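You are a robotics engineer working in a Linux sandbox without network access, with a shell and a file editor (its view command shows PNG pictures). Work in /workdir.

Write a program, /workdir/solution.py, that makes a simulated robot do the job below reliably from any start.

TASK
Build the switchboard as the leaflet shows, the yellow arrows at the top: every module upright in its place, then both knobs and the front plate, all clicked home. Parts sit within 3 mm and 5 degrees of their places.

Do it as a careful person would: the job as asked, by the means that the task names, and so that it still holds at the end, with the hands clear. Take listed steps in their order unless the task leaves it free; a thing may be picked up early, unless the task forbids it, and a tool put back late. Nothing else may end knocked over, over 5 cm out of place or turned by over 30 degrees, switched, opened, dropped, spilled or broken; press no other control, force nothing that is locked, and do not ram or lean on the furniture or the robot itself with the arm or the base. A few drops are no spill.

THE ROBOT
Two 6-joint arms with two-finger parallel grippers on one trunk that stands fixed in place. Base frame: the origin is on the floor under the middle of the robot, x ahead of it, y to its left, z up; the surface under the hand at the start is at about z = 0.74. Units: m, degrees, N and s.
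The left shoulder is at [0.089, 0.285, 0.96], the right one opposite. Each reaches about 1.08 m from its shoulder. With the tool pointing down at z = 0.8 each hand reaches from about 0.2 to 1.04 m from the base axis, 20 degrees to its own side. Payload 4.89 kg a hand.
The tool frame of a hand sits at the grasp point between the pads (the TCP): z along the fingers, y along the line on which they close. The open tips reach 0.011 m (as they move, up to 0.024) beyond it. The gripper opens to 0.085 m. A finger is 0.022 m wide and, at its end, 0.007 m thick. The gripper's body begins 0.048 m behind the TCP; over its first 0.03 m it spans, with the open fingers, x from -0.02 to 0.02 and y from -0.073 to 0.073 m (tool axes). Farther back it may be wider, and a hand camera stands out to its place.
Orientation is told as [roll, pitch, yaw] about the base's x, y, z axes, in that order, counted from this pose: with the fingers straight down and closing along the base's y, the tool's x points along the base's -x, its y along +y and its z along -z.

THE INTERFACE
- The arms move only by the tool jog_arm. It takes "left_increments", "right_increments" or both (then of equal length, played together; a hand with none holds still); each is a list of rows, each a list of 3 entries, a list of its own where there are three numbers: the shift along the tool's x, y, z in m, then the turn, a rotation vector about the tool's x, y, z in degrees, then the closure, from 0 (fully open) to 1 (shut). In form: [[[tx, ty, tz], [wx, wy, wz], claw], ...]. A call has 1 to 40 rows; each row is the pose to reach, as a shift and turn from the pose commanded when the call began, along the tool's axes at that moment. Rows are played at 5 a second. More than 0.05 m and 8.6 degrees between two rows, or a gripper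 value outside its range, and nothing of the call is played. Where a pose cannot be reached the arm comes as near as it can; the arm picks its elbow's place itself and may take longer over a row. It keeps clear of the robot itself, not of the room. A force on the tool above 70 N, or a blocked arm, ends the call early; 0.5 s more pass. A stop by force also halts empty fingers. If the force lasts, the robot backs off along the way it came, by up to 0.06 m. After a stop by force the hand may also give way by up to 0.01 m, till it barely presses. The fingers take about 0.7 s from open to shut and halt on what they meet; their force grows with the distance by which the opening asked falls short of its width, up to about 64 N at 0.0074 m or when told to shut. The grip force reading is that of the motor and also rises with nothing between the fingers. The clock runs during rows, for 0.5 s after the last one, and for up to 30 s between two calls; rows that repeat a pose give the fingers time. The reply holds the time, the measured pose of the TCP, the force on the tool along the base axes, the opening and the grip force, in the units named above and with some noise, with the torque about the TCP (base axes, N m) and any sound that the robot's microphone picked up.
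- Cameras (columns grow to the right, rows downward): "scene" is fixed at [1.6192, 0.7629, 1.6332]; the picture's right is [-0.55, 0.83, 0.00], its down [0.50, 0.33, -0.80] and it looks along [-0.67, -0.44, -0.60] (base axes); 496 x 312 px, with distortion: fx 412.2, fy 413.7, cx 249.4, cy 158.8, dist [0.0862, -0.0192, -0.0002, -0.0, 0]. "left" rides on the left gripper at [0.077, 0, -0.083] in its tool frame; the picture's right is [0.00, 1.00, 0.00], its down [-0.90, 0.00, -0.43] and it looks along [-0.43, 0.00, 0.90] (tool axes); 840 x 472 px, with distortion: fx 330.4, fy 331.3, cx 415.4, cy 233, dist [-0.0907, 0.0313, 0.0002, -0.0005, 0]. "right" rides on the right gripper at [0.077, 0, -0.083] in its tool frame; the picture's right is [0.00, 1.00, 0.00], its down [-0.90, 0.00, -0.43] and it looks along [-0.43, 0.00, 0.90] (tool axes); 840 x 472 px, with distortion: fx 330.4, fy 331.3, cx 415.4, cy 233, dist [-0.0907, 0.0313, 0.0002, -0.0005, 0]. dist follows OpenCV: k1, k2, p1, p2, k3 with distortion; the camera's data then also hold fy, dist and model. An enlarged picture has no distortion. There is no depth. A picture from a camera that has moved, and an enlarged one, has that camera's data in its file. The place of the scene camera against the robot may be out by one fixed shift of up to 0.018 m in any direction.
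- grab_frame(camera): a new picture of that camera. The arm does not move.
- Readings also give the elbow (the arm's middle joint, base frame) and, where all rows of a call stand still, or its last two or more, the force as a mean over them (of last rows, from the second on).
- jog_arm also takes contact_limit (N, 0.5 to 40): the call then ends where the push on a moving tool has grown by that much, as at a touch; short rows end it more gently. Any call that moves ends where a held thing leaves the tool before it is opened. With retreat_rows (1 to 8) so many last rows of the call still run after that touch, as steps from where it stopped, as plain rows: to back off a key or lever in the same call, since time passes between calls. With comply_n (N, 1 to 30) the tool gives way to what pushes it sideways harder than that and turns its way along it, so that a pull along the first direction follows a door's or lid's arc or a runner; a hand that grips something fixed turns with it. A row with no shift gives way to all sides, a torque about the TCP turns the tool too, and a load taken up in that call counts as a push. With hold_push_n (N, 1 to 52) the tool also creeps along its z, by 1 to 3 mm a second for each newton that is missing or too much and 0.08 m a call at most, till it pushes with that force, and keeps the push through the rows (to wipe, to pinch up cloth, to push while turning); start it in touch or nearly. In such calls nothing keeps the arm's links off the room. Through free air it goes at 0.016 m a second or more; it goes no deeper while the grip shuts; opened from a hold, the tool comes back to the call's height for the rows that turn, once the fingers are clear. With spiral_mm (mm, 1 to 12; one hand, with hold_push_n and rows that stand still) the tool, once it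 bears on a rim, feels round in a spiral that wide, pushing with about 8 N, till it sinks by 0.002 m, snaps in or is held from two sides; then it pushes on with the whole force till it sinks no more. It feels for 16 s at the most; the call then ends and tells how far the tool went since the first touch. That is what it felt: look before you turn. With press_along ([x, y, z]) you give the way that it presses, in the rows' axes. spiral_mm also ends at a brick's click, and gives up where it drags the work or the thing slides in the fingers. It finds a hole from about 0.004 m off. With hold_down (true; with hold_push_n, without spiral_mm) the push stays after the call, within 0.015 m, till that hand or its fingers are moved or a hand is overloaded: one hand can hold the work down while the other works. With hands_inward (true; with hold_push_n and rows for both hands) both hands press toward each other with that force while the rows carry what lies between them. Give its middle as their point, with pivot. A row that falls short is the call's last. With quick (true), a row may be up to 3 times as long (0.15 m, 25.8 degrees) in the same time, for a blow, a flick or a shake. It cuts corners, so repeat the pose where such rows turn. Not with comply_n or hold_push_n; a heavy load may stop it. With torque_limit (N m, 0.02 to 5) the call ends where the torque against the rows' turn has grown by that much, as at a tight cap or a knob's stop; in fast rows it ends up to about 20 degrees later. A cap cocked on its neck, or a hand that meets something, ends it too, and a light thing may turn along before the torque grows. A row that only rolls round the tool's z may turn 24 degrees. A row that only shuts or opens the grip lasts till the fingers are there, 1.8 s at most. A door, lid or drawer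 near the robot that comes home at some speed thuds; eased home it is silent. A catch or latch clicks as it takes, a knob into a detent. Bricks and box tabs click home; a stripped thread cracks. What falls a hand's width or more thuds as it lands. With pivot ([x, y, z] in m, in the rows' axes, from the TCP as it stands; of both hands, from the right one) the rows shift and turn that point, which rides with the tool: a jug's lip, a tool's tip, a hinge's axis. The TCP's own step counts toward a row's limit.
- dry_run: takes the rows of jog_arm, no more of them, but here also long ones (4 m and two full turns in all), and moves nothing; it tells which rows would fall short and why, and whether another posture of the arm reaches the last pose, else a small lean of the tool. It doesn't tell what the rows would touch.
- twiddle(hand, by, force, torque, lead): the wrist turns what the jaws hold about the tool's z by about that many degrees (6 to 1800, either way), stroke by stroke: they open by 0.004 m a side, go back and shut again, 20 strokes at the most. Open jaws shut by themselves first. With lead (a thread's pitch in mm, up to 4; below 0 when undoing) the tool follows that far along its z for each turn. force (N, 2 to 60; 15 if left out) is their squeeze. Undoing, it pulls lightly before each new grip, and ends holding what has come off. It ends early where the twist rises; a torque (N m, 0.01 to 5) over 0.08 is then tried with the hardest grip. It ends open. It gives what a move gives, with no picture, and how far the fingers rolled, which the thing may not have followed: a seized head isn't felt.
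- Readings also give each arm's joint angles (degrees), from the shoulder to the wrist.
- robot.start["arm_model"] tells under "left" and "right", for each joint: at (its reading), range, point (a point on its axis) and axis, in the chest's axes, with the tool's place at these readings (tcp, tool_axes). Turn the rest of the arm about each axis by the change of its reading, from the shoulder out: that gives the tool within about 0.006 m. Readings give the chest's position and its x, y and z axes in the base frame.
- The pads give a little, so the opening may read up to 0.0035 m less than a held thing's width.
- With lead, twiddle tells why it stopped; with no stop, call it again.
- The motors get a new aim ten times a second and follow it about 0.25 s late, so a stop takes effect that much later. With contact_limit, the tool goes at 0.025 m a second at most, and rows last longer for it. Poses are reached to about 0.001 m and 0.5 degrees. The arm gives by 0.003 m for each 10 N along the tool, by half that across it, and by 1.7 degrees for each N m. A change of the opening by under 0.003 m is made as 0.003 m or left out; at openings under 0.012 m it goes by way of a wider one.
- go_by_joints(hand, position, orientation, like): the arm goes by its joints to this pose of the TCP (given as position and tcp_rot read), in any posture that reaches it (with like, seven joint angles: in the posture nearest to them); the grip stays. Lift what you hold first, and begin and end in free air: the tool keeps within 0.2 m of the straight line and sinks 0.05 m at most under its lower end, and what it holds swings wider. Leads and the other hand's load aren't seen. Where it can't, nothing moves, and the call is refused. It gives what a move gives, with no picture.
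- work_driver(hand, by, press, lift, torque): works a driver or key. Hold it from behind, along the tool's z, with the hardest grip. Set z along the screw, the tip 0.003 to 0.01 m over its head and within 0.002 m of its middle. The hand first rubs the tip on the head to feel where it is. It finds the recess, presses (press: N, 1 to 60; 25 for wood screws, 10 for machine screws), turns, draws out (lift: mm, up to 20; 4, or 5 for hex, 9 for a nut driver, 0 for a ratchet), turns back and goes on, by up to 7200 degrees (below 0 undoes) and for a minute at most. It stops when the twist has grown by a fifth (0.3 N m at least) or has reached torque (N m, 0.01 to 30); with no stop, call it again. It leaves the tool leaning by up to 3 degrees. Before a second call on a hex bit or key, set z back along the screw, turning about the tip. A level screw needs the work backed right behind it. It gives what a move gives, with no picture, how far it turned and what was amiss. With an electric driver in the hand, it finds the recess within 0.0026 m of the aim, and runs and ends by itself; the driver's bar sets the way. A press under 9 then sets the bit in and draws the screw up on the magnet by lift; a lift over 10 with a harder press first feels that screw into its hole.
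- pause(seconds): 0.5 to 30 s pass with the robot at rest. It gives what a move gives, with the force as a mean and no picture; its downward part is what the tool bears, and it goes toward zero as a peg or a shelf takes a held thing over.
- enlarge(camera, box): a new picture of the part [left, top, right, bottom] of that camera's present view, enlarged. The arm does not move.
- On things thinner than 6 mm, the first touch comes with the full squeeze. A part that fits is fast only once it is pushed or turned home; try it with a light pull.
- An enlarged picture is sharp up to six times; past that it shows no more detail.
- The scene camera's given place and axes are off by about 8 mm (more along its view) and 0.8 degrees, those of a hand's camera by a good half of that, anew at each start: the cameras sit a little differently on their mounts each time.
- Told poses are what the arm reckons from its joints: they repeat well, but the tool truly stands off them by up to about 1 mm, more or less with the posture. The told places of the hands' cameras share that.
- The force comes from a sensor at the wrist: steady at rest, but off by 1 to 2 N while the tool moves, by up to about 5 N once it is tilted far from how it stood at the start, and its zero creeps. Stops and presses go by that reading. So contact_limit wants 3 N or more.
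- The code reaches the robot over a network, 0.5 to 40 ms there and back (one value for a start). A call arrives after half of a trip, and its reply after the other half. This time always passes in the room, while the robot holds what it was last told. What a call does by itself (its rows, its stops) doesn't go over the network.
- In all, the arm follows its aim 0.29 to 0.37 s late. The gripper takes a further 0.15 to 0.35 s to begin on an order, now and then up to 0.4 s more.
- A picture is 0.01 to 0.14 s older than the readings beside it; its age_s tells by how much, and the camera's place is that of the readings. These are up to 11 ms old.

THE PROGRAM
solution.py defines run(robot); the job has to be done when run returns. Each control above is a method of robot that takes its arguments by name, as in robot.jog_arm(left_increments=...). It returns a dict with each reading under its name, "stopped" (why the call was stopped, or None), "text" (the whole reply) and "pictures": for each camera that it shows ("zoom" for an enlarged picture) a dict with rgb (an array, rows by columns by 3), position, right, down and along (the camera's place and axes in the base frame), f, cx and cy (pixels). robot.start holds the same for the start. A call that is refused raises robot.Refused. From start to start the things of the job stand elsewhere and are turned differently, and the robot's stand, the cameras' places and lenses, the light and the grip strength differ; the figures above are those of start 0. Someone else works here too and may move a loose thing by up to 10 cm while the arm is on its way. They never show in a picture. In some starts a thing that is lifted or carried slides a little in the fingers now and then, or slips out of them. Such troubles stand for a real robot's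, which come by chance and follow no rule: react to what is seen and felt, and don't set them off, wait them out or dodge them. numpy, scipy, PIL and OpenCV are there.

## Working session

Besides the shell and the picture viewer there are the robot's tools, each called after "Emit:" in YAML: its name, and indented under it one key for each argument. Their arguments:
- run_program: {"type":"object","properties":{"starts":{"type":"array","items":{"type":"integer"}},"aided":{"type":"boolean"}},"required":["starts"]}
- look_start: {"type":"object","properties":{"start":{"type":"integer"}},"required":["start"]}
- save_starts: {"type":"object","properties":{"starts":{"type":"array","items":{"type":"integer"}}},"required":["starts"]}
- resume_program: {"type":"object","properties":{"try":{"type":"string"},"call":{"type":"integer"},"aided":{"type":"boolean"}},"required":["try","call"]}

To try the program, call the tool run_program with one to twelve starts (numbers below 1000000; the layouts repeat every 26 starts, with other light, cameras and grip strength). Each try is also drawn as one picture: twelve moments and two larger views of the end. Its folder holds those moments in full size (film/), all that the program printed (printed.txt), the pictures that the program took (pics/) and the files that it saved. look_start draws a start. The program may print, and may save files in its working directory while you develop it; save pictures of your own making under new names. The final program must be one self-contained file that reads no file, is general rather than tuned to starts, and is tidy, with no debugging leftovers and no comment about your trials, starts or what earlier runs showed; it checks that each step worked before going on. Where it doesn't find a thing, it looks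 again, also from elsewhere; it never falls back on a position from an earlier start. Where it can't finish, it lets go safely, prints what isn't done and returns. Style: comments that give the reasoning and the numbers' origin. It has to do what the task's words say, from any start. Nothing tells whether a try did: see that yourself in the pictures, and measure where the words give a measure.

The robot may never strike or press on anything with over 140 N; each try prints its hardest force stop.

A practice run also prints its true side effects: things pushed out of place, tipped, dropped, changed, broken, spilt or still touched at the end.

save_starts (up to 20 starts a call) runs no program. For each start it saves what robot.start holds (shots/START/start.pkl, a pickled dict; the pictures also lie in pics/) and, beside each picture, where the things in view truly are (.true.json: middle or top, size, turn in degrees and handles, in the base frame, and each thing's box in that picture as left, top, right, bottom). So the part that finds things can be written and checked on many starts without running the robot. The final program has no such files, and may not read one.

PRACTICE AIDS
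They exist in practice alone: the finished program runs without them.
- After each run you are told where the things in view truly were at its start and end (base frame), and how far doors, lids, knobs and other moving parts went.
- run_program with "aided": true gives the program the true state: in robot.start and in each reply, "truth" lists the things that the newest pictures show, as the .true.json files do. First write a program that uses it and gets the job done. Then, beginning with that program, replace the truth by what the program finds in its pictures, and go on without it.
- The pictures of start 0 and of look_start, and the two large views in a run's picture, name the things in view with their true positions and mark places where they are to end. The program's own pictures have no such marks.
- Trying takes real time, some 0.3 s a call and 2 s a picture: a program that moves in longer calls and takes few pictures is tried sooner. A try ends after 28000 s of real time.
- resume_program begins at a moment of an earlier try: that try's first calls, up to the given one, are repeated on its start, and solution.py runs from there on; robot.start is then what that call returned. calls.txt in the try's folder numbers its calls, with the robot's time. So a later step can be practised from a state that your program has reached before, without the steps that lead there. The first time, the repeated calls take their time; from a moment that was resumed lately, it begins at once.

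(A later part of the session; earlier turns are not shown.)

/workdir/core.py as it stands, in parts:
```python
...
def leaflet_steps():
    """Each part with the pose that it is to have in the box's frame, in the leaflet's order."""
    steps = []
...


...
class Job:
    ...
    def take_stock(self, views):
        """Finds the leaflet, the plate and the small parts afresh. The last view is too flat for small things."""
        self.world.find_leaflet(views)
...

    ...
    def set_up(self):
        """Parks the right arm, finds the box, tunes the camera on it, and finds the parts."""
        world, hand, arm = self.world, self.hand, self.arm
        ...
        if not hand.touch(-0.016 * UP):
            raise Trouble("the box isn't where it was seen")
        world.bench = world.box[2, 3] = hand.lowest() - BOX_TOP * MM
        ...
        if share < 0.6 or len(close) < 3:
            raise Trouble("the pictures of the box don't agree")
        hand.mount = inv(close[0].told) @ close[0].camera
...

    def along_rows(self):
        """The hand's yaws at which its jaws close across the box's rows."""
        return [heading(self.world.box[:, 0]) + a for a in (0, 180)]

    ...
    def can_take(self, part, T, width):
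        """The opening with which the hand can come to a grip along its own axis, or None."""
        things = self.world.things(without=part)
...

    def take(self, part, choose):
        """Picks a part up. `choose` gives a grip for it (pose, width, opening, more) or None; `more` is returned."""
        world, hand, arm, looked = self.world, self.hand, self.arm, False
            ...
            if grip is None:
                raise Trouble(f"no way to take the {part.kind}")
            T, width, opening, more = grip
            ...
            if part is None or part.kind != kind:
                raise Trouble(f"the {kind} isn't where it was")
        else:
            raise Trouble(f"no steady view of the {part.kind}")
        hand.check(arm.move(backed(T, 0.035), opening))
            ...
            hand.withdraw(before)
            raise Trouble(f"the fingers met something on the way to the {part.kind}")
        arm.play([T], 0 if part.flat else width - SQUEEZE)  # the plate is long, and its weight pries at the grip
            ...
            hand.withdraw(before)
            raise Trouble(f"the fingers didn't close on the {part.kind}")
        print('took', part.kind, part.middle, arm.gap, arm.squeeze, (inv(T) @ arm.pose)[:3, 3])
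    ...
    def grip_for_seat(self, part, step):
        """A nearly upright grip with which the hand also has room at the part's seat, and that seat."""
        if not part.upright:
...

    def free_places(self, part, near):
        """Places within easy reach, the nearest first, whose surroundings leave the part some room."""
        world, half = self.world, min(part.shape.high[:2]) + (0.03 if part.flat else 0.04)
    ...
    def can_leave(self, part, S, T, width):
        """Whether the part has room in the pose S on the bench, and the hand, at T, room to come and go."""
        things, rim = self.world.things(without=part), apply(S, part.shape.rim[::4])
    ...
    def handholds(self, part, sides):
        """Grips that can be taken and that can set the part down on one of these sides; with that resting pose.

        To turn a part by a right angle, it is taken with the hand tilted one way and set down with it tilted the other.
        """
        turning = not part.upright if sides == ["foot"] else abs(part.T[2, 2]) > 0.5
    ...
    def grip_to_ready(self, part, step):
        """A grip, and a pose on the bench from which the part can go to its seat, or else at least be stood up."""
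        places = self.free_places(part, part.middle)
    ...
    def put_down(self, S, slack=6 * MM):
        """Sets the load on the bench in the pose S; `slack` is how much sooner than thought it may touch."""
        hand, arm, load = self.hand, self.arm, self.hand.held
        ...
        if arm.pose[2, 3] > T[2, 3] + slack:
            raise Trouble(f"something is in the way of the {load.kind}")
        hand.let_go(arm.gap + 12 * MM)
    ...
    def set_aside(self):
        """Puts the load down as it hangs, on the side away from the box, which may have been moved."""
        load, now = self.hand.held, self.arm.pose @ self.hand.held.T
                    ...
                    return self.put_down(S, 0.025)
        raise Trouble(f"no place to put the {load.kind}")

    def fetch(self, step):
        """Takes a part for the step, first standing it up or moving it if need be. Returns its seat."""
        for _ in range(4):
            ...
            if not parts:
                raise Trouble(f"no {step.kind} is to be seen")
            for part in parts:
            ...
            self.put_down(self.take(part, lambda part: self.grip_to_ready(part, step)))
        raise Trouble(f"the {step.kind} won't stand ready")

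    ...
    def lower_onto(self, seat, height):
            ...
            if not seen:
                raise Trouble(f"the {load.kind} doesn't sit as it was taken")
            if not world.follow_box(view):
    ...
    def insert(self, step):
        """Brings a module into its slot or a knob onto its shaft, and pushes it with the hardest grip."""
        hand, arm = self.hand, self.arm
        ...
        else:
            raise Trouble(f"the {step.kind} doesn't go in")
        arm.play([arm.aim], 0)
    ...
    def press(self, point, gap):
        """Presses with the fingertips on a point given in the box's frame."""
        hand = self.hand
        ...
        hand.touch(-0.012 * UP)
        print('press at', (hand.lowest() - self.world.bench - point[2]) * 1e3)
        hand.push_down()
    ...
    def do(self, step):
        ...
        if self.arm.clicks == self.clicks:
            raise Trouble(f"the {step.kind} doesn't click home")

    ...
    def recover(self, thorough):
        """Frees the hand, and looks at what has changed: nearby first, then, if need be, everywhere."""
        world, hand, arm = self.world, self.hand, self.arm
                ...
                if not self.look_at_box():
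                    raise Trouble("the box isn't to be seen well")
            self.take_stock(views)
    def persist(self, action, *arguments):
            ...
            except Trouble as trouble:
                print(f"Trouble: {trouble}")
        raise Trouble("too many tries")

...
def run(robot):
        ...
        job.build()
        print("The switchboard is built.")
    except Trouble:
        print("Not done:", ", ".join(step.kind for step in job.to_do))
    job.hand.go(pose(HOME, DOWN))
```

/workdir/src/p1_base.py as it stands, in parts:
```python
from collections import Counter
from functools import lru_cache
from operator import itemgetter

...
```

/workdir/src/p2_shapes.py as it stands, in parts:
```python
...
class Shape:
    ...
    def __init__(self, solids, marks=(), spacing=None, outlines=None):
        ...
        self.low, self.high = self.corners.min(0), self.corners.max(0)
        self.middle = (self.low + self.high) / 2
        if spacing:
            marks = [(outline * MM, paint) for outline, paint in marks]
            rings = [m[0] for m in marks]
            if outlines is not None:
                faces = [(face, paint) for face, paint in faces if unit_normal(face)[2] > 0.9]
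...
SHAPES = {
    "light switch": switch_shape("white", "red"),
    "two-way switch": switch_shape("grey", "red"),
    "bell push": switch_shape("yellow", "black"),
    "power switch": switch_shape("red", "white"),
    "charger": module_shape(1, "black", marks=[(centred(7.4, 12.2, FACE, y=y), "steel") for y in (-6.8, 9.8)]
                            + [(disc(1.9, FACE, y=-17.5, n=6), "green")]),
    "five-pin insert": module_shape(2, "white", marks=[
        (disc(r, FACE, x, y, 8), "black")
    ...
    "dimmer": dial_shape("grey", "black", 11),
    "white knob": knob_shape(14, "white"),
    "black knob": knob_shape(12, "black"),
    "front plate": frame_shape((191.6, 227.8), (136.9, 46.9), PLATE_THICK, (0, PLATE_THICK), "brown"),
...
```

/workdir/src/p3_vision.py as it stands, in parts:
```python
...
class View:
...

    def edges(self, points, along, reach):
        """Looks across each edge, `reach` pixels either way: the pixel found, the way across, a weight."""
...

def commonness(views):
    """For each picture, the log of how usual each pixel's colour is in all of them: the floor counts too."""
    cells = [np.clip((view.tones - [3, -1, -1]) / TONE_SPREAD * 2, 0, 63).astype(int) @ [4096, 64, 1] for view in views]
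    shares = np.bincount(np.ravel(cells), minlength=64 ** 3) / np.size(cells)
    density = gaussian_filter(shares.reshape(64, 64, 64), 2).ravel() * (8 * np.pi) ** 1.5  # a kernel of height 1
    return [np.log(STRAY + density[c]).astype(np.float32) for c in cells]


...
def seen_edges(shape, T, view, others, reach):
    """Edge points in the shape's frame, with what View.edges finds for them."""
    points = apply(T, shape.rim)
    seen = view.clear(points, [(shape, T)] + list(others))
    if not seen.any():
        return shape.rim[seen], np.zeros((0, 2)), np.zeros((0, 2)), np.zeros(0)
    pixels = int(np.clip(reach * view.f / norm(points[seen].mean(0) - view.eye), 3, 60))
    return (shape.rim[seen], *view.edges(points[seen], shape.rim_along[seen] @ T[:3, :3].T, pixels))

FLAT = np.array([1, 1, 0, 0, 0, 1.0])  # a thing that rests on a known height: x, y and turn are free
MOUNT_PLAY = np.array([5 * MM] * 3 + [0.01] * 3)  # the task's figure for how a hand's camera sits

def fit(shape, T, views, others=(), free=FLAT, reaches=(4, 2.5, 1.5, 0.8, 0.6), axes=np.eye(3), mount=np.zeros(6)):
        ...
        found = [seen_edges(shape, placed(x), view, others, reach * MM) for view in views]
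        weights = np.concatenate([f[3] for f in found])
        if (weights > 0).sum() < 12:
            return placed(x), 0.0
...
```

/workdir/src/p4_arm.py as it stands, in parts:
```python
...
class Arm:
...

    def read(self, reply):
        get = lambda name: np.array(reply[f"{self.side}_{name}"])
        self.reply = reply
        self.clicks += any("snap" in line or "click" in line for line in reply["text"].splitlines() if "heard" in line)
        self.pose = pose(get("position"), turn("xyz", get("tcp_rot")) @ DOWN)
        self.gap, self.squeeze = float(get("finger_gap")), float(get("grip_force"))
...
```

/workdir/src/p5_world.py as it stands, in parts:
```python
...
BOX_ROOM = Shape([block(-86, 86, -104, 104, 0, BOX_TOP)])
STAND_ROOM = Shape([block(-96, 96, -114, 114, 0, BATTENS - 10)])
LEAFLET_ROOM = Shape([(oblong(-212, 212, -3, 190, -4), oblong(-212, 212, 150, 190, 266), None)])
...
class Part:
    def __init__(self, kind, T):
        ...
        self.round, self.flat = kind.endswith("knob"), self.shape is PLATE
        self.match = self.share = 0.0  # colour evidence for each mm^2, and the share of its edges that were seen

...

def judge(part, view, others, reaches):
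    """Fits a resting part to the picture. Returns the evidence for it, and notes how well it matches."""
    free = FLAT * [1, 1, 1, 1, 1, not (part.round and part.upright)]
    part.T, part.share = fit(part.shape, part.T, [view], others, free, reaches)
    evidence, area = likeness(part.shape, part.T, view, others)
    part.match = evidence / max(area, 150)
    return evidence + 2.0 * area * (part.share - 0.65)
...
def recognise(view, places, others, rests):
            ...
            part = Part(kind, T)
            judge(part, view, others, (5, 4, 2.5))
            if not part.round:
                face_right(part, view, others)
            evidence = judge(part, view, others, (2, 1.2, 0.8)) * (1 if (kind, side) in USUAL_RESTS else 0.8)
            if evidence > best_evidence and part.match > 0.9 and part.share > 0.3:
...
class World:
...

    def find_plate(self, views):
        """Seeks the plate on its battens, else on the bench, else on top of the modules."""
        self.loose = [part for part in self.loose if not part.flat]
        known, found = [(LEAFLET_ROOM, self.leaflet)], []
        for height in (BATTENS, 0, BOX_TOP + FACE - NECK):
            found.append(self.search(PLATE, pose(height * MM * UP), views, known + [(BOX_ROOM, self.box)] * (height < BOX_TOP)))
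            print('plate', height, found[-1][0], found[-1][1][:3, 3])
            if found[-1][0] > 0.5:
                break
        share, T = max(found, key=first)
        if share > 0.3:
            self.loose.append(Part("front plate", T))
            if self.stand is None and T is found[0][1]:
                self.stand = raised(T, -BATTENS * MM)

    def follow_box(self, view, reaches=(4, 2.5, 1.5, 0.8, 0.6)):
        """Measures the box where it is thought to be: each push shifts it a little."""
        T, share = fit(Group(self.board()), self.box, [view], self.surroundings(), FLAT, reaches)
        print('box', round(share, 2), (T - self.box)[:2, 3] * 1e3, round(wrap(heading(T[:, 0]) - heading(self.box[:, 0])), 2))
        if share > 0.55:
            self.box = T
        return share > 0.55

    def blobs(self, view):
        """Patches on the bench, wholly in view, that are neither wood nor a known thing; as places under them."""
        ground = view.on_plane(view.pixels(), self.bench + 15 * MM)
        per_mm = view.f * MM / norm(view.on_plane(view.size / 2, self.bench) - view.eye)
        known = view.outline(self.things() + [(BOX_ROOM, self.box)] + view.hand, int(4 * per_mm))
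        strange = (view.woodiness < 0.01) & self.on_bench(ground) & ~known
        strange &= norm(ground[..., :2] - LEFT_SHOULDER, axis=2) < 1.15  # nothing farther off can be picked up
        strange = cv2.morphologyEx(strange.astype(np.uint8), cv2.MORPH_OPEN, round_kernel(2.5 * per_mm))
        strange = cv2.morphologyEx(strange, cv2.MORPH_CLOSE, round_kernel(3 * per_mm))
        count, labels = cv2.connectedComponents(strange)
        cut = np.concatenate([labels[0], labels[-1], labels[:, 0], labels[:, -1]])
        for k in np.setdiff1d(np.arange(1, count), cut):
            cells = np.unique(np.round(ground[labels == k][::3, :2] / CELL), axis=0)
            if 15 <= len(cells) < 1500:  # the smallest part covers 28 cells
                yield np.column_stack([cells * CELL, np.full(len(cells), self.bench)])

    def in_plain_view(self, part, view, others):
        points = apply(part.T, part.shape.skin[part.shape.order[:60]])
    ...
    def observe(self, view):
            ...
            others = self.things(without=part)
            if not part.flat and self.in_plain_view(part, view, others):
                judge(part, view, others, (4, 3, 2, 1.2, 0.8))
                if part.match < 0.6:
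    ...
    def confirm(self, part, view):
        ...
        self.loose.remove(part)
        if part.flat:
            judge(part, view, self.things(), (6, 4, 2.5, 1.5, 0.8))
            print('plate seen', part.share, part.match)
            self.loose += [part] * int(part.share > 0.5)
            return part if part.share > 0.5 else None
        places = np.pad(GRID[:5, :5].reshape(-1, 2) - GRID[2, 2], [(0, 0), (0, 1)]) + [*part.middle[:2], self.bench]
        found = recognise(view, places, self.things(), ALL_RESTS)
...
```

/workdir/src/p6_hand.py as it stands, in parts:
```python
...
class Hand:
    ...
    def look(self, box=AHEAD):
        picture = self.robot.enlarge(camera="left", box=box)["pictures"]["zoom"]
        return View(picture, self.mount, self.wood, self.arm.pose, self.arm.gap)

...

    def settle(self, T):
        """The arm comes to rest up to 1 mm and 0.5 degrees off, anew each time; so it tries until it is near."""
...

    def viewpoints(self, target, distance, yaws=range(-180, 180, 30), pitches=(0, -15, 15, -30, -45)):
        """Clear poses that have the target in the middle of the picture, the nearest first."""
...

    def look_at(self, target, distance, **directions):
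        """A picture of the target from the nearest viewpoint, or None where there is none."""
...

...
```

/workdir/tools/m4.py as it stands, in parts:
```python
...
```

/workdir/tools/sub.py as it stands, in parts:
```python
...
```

View /workdir/runs/015_start0/film.png

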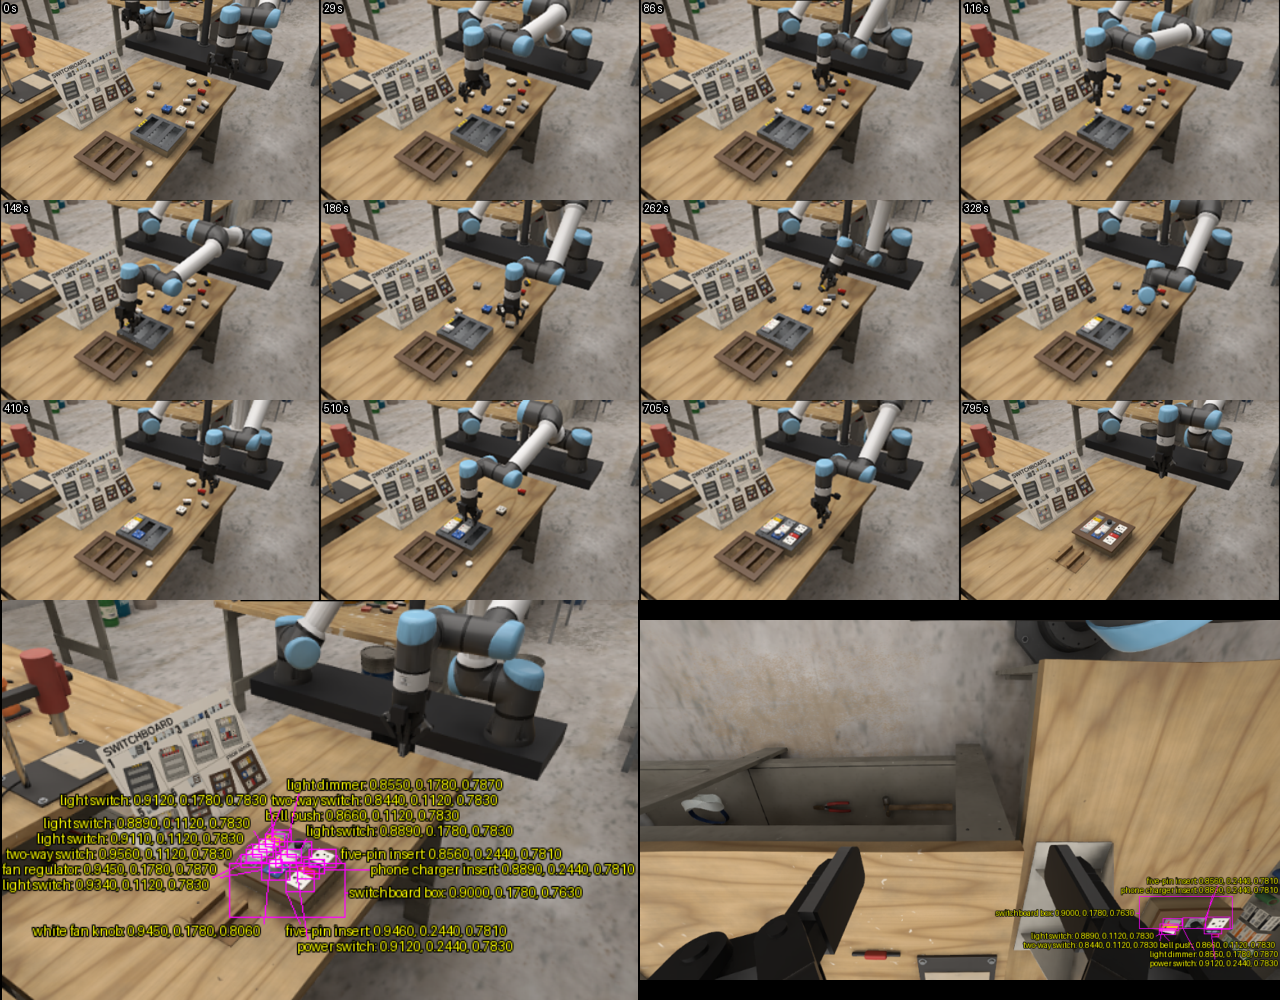

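```bash
cd /workdir && grep -n -B16 -A8 'slipped out' runs/015_start11/log.txt | sed 's/  */ /g'| cut -c1-260; grep -B4 -A3 'Trouble: stopped' runs/015_start0/log.txt | sed 's/  */ /g'| cut -c1-260; grep -o 'heard.*' runs/015_start*/log.txt | sort | uniq -c
```

```text
219- #158 272.3 1 [ 0.0009 -0.0001 -0.0003] [0.4594, 0.0456, 0.7864] [-0.3, -0.3, -41.3] F [0.5, -0.3, -0.3] [0.05, 0.13, 0.04] 0.0449 49.6
220-took fan regulator [0.4595 0.0458 0.7621] 0.0449 49.6 [-0.0001 -0.0002 -0.0002]
221- #159 273.3 2 [-0.0004 -0.0004 -0.075 ] [0.4587, 0.0462, 0.8616] [-0.4, -0.2, -41.3] F [0.4, 0.1, -1.8] [-0.02, 0.1, 0.04] 0.0449 49.4
222- #160 277.1 15 [-0.0594 0.4827 -0.006 ] [0.8225, 0.3693, 0.8661] [-0.2, -0.2, -49.7] F [0.2, -0.2, -1.1] [0.02, 0.05, 0.02] 0.0449 50.0
223- #161 look
224-held fan regulator 0.91 [-0.4637 0.3003 2.8667] [0.0667 0.0235 0.1953]
225-box 0.88 [ 1.2005 -0.4421] -0.05
226- #162 278.4 3 [0.0001 0.0001 0.0138] [0.8225, 0.3694, 0.8522] [-0.2, -0.2, -49.9] F [0.3, 0.6, -0.6] [-0.08, 0.05, 0.04] 0.0449 49.0
227- #163 look
228-held fan regulator 0.88 [-0.0745 0.041 0.2028] [ 0.0709 -0.0533 -0.1175]
229-box 0.91 [-0.2283 0.1262] 0.09
230- #164 279.6 2 [ 0.0003 -0.0002 0.0037] [0.8226, 0.3693, 0.849] [-0.2, -0.2, -49.4] F [-0.1, 0.2, -0.6] [-0.03, 0.01, 0.04] 0.0449 50.0
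231- #165 280.6 2 [ 0.0004 -0.0002 0.0005] [0.8214, 0.37, 0.8485] [0.0, -0.6, -49.4] F [-0.2, -0.4, -0.7] [0.08, -0.01, 0.03] 0.0449 49.7
232- #166 281.6 2 [-0.0009 0.0002 0. ] [0.8225, 0.3696, 0.8481] [-0.2, -0.2, -49.4] F [-0.1, -0.2, -0.7] [0.03, 0.0, 0.03] 0.0449 49.4
233-settled 2 0.4
234- #167 283.2 11 [0.0001 0.0001 0.038 ] {'contact_limit': 5} [0.8226, 0.369, 0.825] [-0.1, -0.4, -49.4] F [0.1, -0.2, 0.0] [0.01, 0.04, 0.02] 0.0353 1.0 stopped in row 7 (left hand): the held thing left the tool; the commanded pose is now the measured one
235:Trouble: the fan regulator slipped out
236- #168 284.1 1 [0. 0. 0.] [0.8226, 0.3692, 0.8247] [-0.2, -0.4, -49.4] F [0.7, -0.3, 0.0] [0.04, 0.12, 0.02] 0.0389 0.0
237- #169 285.3 3 [-0.0004 -0.0002 -0.0554] [0.8228, 0.3691, 0.8807] [-0.2, -0.4, -49.4] F [0.0, 0.2, -0.6] [-0.01, 0.02, 0.02] 0.0389 0.1
238- #170 286.9 5 [-0.0087 -0.002 -0.0991] [0.8261, 0.3612, 0.98] [0.0, 0.2, -60.0] F [0.3, -0.3, -0.2] [0.05, 0.07, 0.01] 0.0389 0.0
239- #171 look
240- #172 288.4 4 [-0.0565 0.0092 0.0126] [0.8626, 0.3175, 0.967] [0.3, -0.3, -60.0] F [-0.1, 0.1, -0.4] [0.01, 0.0, 0.03] 0.0389 0.0
241- #173 look
242-box 0.78 [0.2077 0.1741] 0.03
243-recover True Counter({'fan regulator': 1})
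 #215 370.6 9 [-0. 0.0003 0.0351] {'contact_limit': 5} [0.6782, 0.1605, 0.7854] [0.0, -9.9, 96.5] F [-0.5, -0.4, 0.6] [0.05, -0.08, -0.01] 0.0566 0.0
 #216 372.1 1 [ 0. 0.0006 -0.0002] [0.677, 0.1597, 0.7857] [-0.5, -10.1, 96.0] F [-0.9, -0.3, 1.2] [-0.01, -0.09, -0.01] 0.0452 37.9
took fan regulator [0.6773 0.1637 0.7618] 0.0452 37.9 [ 0.0006 0.0007 -0.0002]
 #217 373.2 2 [-0.0132 -0.0006 -0.0738] [0.6773, 0.16, 0.8604] [-0.1, -10.2, 95.9] F [-0.6, -0.1, 0.0] [0.03, -0.09, -0.02] 0.0378 0.0 stopped in row 2 (left hand): the held thing left the tool; the commanded pose is now the measured one
Trouble: stopped in row 2 (left hand): the held thing left the tool; the commanded pose is now the measured one
 #218 374.0 1 [0. 0. 0.] [0.6775, 0.1599, 0.8601] [-0.1, -10.3, 95.9] F [-0.4, -0.3, 0.0] [0.05, -0.08, -0.02] 0.0378 0.1
 #219 375.0 2 [-0.0035 -0. -0.0194] [0.6772, 0.1599, 0.8803] [-0.1, -10.2, 95.9] F [-0.5, -0.1, -0.2] [0.03, -0.09, -0.02] 0.0378 0.0
 #220 376.7 5 [-0.0258 -0.0013 -0.0962] [0.6769, 0.1681, 0.9793] [0.1, -0.2, 90.1] F [-0.6, -0.2, 0.0] [0.02, -0.09, 0.0] 0.0378 0.0
--
 #284 474.7 1 [ 0. -0.0001 0.0003] [0.5142, -0.0107, 0.7864] [-0.2, 0.0, -70.3] F [-1.2, 0.5, 3.9] [0.01, -0.05, 0.04] 0.0452 39.9
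took dimmer [ 0.5141 -0.0107 0.7618] 0.0452 39.9 [-0. 0.0001 -0.0005]
 #285 475.7 2 [-0. -0.0003 -0.075 ] [0.5141, -0.011, 0.8602] [-0.2, 0.0, -70.3] F [-0.1, -0.2, -0.7] [0.05, -0.03, 0.02] 0.0452 37.8
 #286 477.5 12 [ 0.0648 0.3817 -0.0055] [0.7349, 0.1129, 0.8642] [-0.2, 0.1, -24.1] F [-0.3, -0.4, 0.2] [0.05, -0.07, 0.03] 0.0378 0.1 stopped in row 7 (left hand): the held thing left the tool; the commanded pose is now the measured one
Trouble: stopped in row 7 (left hand): the held thing left the tool; the commanded pose is now the measured one
 #287 478.4 1 [-0. 0. 0.] [0.735, 0.1129, 0.8641] [-0.1, 0.0, -24.1] F [-0.6, -0.2, 0.1] [0.04, -0.1, 0.04] 0.0378 0.1
 #288 479.4 2 [-0. -0. -0.0157] [0.7349, 0.1129, 0.8802] [-0.1, 0.0, -24.1] F [-0.1, -0.3, -0.4] [0.04, -0.05, 0.02] 0.0378 0.1
 #289 481.0 5 [-0.0084 -0.001 -0.0994] [0.7422, 0.109, 0.9793] [-0.1, -0.1, -30.1] F [-0.4, -0.4, -0.3] [0.09, -0.07, 0.02] 0.0378 0.0
     17 runs/015_start0/log.txt:heard: snap
      6 runs/015_start11/log.txt:heard: snap
```

```bash
cd /workdir && grep -n -A34 '#32 ' runs/015_start0/log.txt | sed 's/  */ /g'| cut -c1-170 | grep -v stock; grep -A14 '#32 ' runs/013_start0/log.txt | sed 's/  */ /g'| cut -c1-150
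```

```text
36: #32 66.3 10 [0.2888 0.1086 0.0053] [0.5743, 0.3159, 0.8702] [0.0, -0.1, -14.0] F [0.2, -0.1, 0.1] [0.07, 0.05, 0.01] 0.0566 0.0
37- #33 look
38- #34 68.5 3 [-0.0006 -0.0011 0.0493] [0.5746, 0.3143, 0.8212] [0.0, 0.1, -12.5] F [0.1, -0.1, 0.2] [0.01, 0.01, 0.02] 0.0566 0.0
39- #35 70.9 9 [-0.0001 0.0003 0.0353] {'contact_limit': 5} [0.5751, 0.3145, 0.7854] [0.0, 0.1, -12.5] F [0.0, 0.1, 0.1] [-0.01, 0.02, 0.02] 0.0566 0.1
40- #36 72.4 1 [ 0.0004 0. -0.0005] [0.5744, 0.3151, 0.7859] [0.0, 0.1, -12.5] F [0.2, -0.1, 0.3] [0.03, 0.0, 0.01] 0.0449 37.9
41-took two-way switch [0.5747 0.3146 0.7573] 0.0449 37.9 [0.0004 0.0004 0. ]
42- #37 73.4 2 [ 0.0001 0. -0.075 ] [0.5744, 0.3149, 0.8611] [0.0, 0.1, -12.5] F [0.1, 0.1, -0.5] [0.01, -0.01, 0.03] 0.0449 38.0
43- #38 76.4 12 [-0.3665 -0.0666 -0.0034] [0.9177, 0.1699, 0.8654] [0.0, -0.3, -0.6] F [-0.3, 0.4, -0.4] [-0.05, -0.06, 0.02] 0.0449 38.0
44- #39 look
45-held two-way switch 0.95 [ 1.0229 0.0885 -0.2709] [ 0.0197 -0.1543 0.0196]
46-box 0.31 [1.6317 1.376 ] 0.16
47-Trouble: the box isn't where it was
48- #40 77.4 1 [-0. 0. 0.] [0.9176, 0.1699, 0.8654] [0.0, -0.3, -0.6] F [-0.5, 0.1, -0.4] [-0.03, -0.09, 0.01] 0.0449 37.5
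49- #41 78.4 2 [-0.0001 0. -0.0144] [0.9176, 0.1702, 0.8798] [0.0, -0.3, -0.6] F [-0.5, -0.1, -0.7] [0.03, -0.08, 0.01] 0.0449 38.2
50- #42 81.8 14 [ 0.4648 -0.0492 0.0167] [0.4521, 0.1267, 0.8621] [0.0, -0.3, -0.6] F [0.0, 0.2, -0.3] [0.01, -0.01, 0.01] 0.0449 37.9
51- #43 look
52-held two-way switch 0.93 [-0.1237 0.1473 0.4041] [0.0241 0.0749 0.1167]
53- #44 82.7 1 [-0. -0.0009 0.031 ] [0.4528, 0.1256, 0.831] [0.0, -0.4, -0.6] F [-0.3, -0.2, -0.4] [0.05, -0.07, 0.04] 0.0449 37.6
54- #45 86.0 14 [0.0003 0. 0.05 ] {'contact_limit': 4} [0.4526, 0.126, 0.7856] [0.0, -0.4, -0.6] F [0.0, -0.4, 0.9] [0.04, -0.05, 0.02] 0.0449 37.7 stopped in row 14 (lef
55-put -0.5085504113016004
56- #46 87.3 1 [ 0. 0. -0.] [0.4525, 0.126, 0.7856] [0.0, -0.3, -0.6] F [-0.2, -0.1, 0.4] [0.03, -0.04, 0.02] 0.0569 0.0
57- #47 88.7 4 [-0. 0. -0.085] [0.4524, 0.126, 0.8711] [0.0, -0.4, -0.6] F [0.1, 0.0, -0.3] [0.01, 0.01, 0.0] 0.0569 0.1
58- #48 91.9 13 [-0.4115 0.0482 -0.0996] [0.8636, 0.1702, 0.9726] [0.0, -14.8, 0.0] F [-0.4, 0.5, -0.1] [-0.08, -0.07, -0.03] 0.0569 0.1
59- #49 look
60- #50 93.4 4 [-0.0179 0.0671 0.0106] [0.8836, 0.2369, 0.9672] [-0.1, 0.0, 0.0] F [0.0, 0.0, 0.0] [0.03, -0.02, 0.01] 0.0569 0.1
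61- #51 look
62-box 0.22 [2.7179 1.3225] 0.32
63-recover False Counter()
64- #52 96.8 13 [ 0.3836 0.1428 -0.153 ] [0.4996, 0.3802, 1.119] [0.0, 9.9, 0.1] F [0.2, -0.3, 0.4] [0.05, -0.02, 0.05] 0.0569 0.1
65- #53 look
66- #54 99.6 11 [ 0.0003 -0.3202 -0.001 ] [0.4991, 0.0593, 1.1195] [0.0, 9.9, 0.0] F [0.5, -0.2, -0.5] [0.05, 0.06, 0.02] 0.0569 0.1
67- #55 look
68- #56 101.9 8 [-0.1978 0.0207 -0.035 ] [0.7007, 0.08, 1.1198] [0.1, 0.3, 0.0] F [-0.5, -0.1, -0.3] [0.02, -0.09, 0.02] 0.0569 0.0
69- #57 look
70- #58 103.8 6 [-0.0794 0.04 0.0195] [0.7796, 0.1199, 1.1005] [0.0, -28.1, -0.1] F [-0.9, 0.9, 0.3] [-0.15, -0.05, -0.07] 0.0569 0.1
 #32 65.5 10 [0.2896 0.1078 0.005 ] [0.5749, 0.3152, 0.8717] [0.4, 0.0, -13.7] F [-0.1, -0.4, -0.3] 0.0569 0.0
 #33 look
 #34 67.6 3 [ 0.0003 -0.0009 0.0505] [0.5741, 0.3145, 0.8205] [-0.4, 0.0, -12.6] F [0.0, -0.1, -0.1] 0.0569 0.0
 #35 69.8 8 [-0.0003 0.0005 0.0343] {'contact_limit': 5} [0.5749, 0.3148, 0.7869] [0.3, 0.0, -12.6] F [-0.2, 0.0, 0.1] 0.0569 0.0
 #36 71.3 1 [ 0.0004 -0.0002 0.0007] [0.5744, 0.3145, 0.787] [-0.2, 0.0, -12.6] F [-0.3, -0.1, 2.6] 0.0452 37.6
took two-way switch 0.0452 37.6 [-0. -0.0002 -0.0008]
 #37 72.3 2 [ 0. -0.0003 -0.075 ] [0.5738, 0.3147, 0.8608] [-0.3, 0.0, -12.6] F [0.2, 0.1, -0.6] 0.0449 37.6
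 #38 75.3 12 [-0.3676 -0.0653 -0.0009] [0.9186, 0.1713, 0.8617] [-0.3, 0.1, -0.8] F [-0.1, 0.0, -0.4] 0.0449 36.9
 #39 76.6 3 [ 0.0003 -0.0004 0.0127] [0.9187, 0.1711, 0.8496] [0.0, -0.3, -0.8] F [-0.3, 0.1, -0.3] 0.0449 38.0
 #40 look
held two-way switch 0.93 [0.704 0.0245 0.0129] [ 0.0263 -0.6866 -0.1335]
box 0.9 [-0.3324 -0.0737] 0.04000828020701874
 #41 77.9 3 [-0.0003 -0.0004 0.0036] [0.9184, 0.1698, 0.8453] [-0.1, 0.8, -0.8] F [-0.2, 0.0, -0.1] 0.0449 37.9
 #42 80.5 11 [-0.0005 0.0001 0.038 ] {'contact_limit': 5} [0.9191, 0.1703, 0.813] [-0.1, 0.8, -0.8] F [-0.1, 0.0, 0.9] 0.0449 37.5 stopped in row 11 (
proud 1.9988828959154326
```

```bash
cd /workdir && python3 - <<'E'
import sys; sys.path.insert(0,'tools')
from sub import sub
# ---- shapes keep their faces
sub('p2_shapes.py','''        self.middle = (self.low + self.high) / 2
        if spacing:
            marks = [(outline * MM, paint) for outline, paint in marks]
            rings''','''        self.middle = (self.low + self.high) / 2
        marks = [(outline * MM, paint) for outline, paint in marks]
        self.faces = faces + marks
        if spacing:
            rings''')
# ---- vision
sub('p3_vision.py','''    def edges(self, points, along, reach):''','''    def draw(self, things, bench):
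        """What each pixel would show of the hand, the things or the bench: a number for the surface, and its depth."""
        rays = np.dstack([(self.pixels() - self.centre) / self.f, np.ones(self.size[::-1])])
        depth = (bench - self.eye[2]) / np.minimum(rays @ self.camera[2, :3], -0.05)
        surfaces = np.zeros(depth.shape, int)
        for shape, T in self.hand + things:
            for face, paint in shape.faces:
                face = apply(T, face)
                corners = (face - self.eye) @ self.camera[:3, :3]
                normal = unit_normal(corners)
                if normal @ corners[0] < -MM and corners[:, 2].min() > 0.01:
                    outline = self.project(face).round().astype(np.int32)
                    at = np.nonzero(cv2.fillConvexPoly(np.zeros(depth.shape, np.uint8), outline, 1))
                    z = normal @ corners[0] / np.minimum(rays[at] @ normal, -1e-6)
                    nearer = z < depth[at] + MM  # marks come after the faces that they are on
                    at = at[0][nearer], at[1][nearer]
                    surfaces[at] = 2 * [*PAINTS, None].index(paint) + 1 + (unit_normal(face)[2] > 0.7)
                    depth[at] = z[nearer]
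        return surfaces, depth

    def edges(self, points, along, reach):''')
sub('p3_vision.py','''def commonness(views):
    """For each picture, the log of how usual each pixel's colour is in all of them: the floor counts too."""
    cells = [np.clip((view.tones - [3, -1, -1]) / TONE_SPREAD * 2, 0, 63).astype(int) @ [4096, 64, 1] for view in views]
    shares = np.bincount(np.ravel(cells), minlength=64 ** 3) / np.size(cells)
    density = gaussian_filter(shares.reshape(64, 64, 64), 2).ravel() * (8 * np.pi) ** 1.5  # a kernel of height 1
    return [np.log(STRAY + density[c]).astype(np.float32) for c in cells]
''','''def commonness(views, surfaces=0):
    """For each picture, the log of how usual each pixel's colour is among all pixels of the same surface."""
    cells = np.clip((np.array([view.tones for view in views]) - [3, -1, -1]) / TONE_SPREAD * 2, 0, 63).astype(int)
    cells, usual = cells @ [4096, 64, 1], np.zeros(cells.shape[:3], np.float32)
    for surface in np.unique(surfaces):
        own = np.broadcast_to(np.equal(surfaces, surface), cells.shape)
        shares = np.bincount(cells[own], minlength=64 ** 3).reshape(64, 64, 64) / own.sum()
        usual[own] = gaussian_filter(shares, 2).ravel()[cells[own]] * (8 * np.pi) ** 1.5  # a kernel of height 1
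    return np.log(STRAY + usual)
''')
sub('p3_vision.py','''    """Edge points in the shape's frame, with what View.edges finds for them."""
    points = apply(T, shape.rim)
    seen = view.clear(points, [(shape, T)] + list(others))
    if not seen.any():
        return shape.rim[seen], np.zeros((0, 2)), np.zeros((0, 2)), np.zeros(0)
''','''    """Which of the shape's edge points are in view, with what View.edges finds for them."""
    points = apply(T, shape.rim)
    seen = view.clear(points, [(shape, T)] + list(others))
    if not seen.any():
        return seen, np.zeros((0, 2)), np.zeros((0, 2)), np.zeros(0)
''')
sub('p3_vision.py','''    return (shape.rim[seen], *view.edges(''','''    return (seen, *view.edges(''')
sub('p3_vision.py','''        weights = np.concatenate([f[3] for f in found])
''','''        found = [(shape.rim[seen], *rest) for seen, *rest in found]
        weights = np.concatenate([f[3] for f in found])
''')
s=open('src/p3_vision.py').read()
s+='''

def any_pose(shape, views, depths, middles, turns, random):
    """Seeks a shape by its colours, starting from many poses (middles and turns). Returns the best few found.

    The best of the poses each climb by random steps that get ever smaller. `depths` tell what hides it.
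    """
    pick = shape.order[:120]
    paints, which = np.unique(shape.paints[pick], axis=0, return_inverse=True)
    weights = shape.areas[pick] * np.where(shape.marked[pick], 2, 1) / MM ** 2
    evidence = [np.array([[colour_evidence(view, ..., paint, up, view.ground) for up in (0, 0.5, 1)] for paint in paints])
                for view in views]

    def scores(middles, turns):
        back = turns.as_matrix().transpose(0, 2, 1)
        points, normals = (shape.skin[pick] - shape.middle) @ back + middles[:, None], shape.normals[pick] @ back
        up, total = np.clip(2 * normals[..., 2], 0, 2).round().astype(int), 0
        for view, pictures, depth in zip(views, evidence, depths):
            rays, uv = points - view.eye, view.project(points).round().astype(int)
            u, v = np.moveaxis(np.clip(uv, 0, view.size - 1), -1, 0)
            seen = (u == uv[..., 0]) & (v == uv[..., 1]) & (rays @ view.camera[:3, 2] < depth[v, u] + 2 * MM)
            facing = np.maximum(0, -(rays * normals).sum(2) / norm(rays, axis=2))
            total = total + (pictures[which.ravel(), up, v, u] * facing * seen) @ weights
        return total

    def climb(middles, turns, count=60, steps=30):
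        rated = np.concatenate([scores(middles[k:k + 2000], turns[k:k + 2000]) for k in range(0, len(middles), 2000)])
        best = np.argsort(-rated)[:count]
        for size in np.geomspace(8 * MM, 0.7 * MM, 14):
            best, moves = np.repeat(best, steps), random.normal(0, size, (2, count * steps, 3))
            moves[:, ::steps] = 0
            middles, turns = middles[best] + moves[0], Rotation.from_rotvec(moves[1] / shape.high[1]) * turns[best]
            rated = scores(middles, turns)
            best = rated.reshape(count, steps).argmax(1) + steps * np.arange(count)
        best = best[np.argsort(-rated[best])]
        return middles[best], turns[best]

    # Once the place is known, all the turns are tried again there, since a part looks much the same in several.
    place = climb(middles, turns)[0][0]
    middles, turns = climb(place + random.normal(0, 2 * MM, (4000, 3)), turns[:4000])
    found = []
    for middle, R in zip(middles, turns.as_matrix()):
        T = pose(middle, R) @ pose(-shape.middle)
        if all(angle_between(T, other) > 12 for other in found):
            found.append(T)
    return found[:8]
'''
open('src/p3_vision.py','w').write(s)
sub('p3_vision.py','''MOUNT_PLAY =''','''ANYHOW = np.array([1, 1, 1, 1, 1, 1.0])
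MOUNT_PLAY =''')
# ---- world
sub('p5_world.py','''STAND_ROOM =''','''BOX_FLOOR = Shape([block(-80, 80, -98, 98, 0, 3, "steel")])
STAND_ROOM =''')
sub('p5_world.py','''        self.match = self.share = 0.0''','''        self.astray = False  # it fell, and doesn't simply rest on the bench
        self.match = self.share = 0.0''')
sub('p5_world.py','''def judge(part, view, others, reaches):
    """Fits a resting part to the picture. Returns the evidence for it, and notes how well it matches."""
    free = FLAT * [1, 1, 1, 1, 1, not (part.round and part.upright)]
    part.T, part.share = fit(part.shape, part.T, [view], others, free, reaches)
    evidence, area = likeness(part.shape, part.T, view, others)
''','''def judge(part, views, others, reaches):
    """Fits a part to pictures. Returns the evidence for it, and notes how well it matches."""
    free = FLAT * [1, 1, 1, 1, 1, not (part.round and part.upright)]
    if part.astray:  # one picture can't tell how far off it is, so it may only correct what several have told
        free = np.repeat([0.01, 0.3] if len(views) > 1 else [0.5 * MM, 0.01], 3)
    part.T, part.share = fit(part.shape, part.T, views, others, free, reaches)
    evidence, area = np.sum([likeness(part.shape, part.T, view, others) for view in views], 0)
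''')
sub('p3_vision.py','''ANYHOW = np.array([1, 1, 1, 1, 1, 1.0])
''','')
sub('p5_world.py','judge(part, view, others, (5, 4, 2.5))','judge(part, [view], others, (5, 4, 2.5))')
sub('p5_world.py','judge(part, view, others, (2, 1.2, 0.8))','judge(part, [view], others, (2, 1.2, 0.8))')
sub('p5_world.py','''            if not part.flat and self.in_plain_view(part, view, others):
                judge(part, view, others, (4, 3, 2, 1.2, 0.8))''','''            if not (part.flat or part.astray) and self.in_plain_view(part, view, others):
                judge(part, [view], others, (4, 3, 2, 1.2, 0.8))''')
sub('p5_world.py','''        if part.flat:
            judge(part, view, self.things(), (6, 4, 2.5, 1.5, 0.8))
            print('plate seen', part.share, part.match)
            self.loose += [part] * int(part.share > 0.5)
            return part if part.share > 0.5 else None
''','''        if part.flat or part.astray:
            judge(part, [view], self.things(), (2.5, 1.5, 0.8) if part.astray else (6, 4, 2.5, 1.5, 0.8))
            print('seen', part.kind, part.share, part.match)
            if part.share < 0.45:
                return None
            self.loose.append(part)
            return part
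''')
s=open('src/p5_world.py').read()
a=s.index('    def find_plate'); b=s.index('    def blobs')
s=s[:a]+'''    def find_plate(self, views):
        """Seeks the plate on its battens, else on the bench."""
        self.loose = [part for part in self.loose if not part.flat]
        for height in (BATTENS, 0):
            share, T = self.search(PLATE, pose(height * MM * UP), views, [(LEAFLET_ROOM, self.leaflet), (BOX_ROOM, self.box)])
            print('plate', height, share, T[:3, 3])
            if share > 0.5:
                self.loose.append(Part("front plate", T))
                if height and self.stand is None:
                    self.stand = raised(T, -BATTENS * MM)
                return

    def find_astray(self, kind, views, spot):
        """Seeks a part in any pose within 12 cm of a spot: on the box, in it, or leaning on something."""
        things, random, count = self.things(), np.random.default_rng(0), 20000
        surfaces, depths = zip(*[view.draw(things + [(BOX_FLOOR, self.box)], self.bench) for view in views])
        views = [copy(view) for view in views]
        for view, ground in zip(views, commonness(views, surfaces)):
            view.ground = ground
        middles = [*spot[:2], self.bench] + random.uniform([-0.12, -0.12, 0.005], [0.12, 0.12, 0.085], (count, 3))
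        turns = Rotation.from_quat(random.normal(size=(count, 4)))
        if SHAPES[kind] is PLATE:  # nothing on the bench is high enough to tilt it much
            turns = Rotation.from_euler("xyz", random.normal(size=(count, 3)) * [0.15, 0.15, 10])
        parts = [Part(kind, T) for T in any_pose(SHAPES[kind], views, depths, middles, turns, random)]
        for part in parts:
            part.astray = True
        part = max(parts, key=lambda part: judge(part, views, things, (3, 2, 1.2, 0.8)))
        print('astray', kind, part.middle, part.T[2, :3], round(part.match, 2), round(part.share, 2))
        if part.match > 0.2 and part.share > 0.55:
            self.loose.append(part)

    def follow_box(self, view, reaches=(4, 2.5, 1.5, 0.8, 0.6)):
        """Measures the box where it is thought to be, as each push shifts it a little. Returns whether it is there."""
        board, others = Group(self.board()), self.surroundings()
        T, _ = fit(board, self.box, [view], others, FLAT, reaches)
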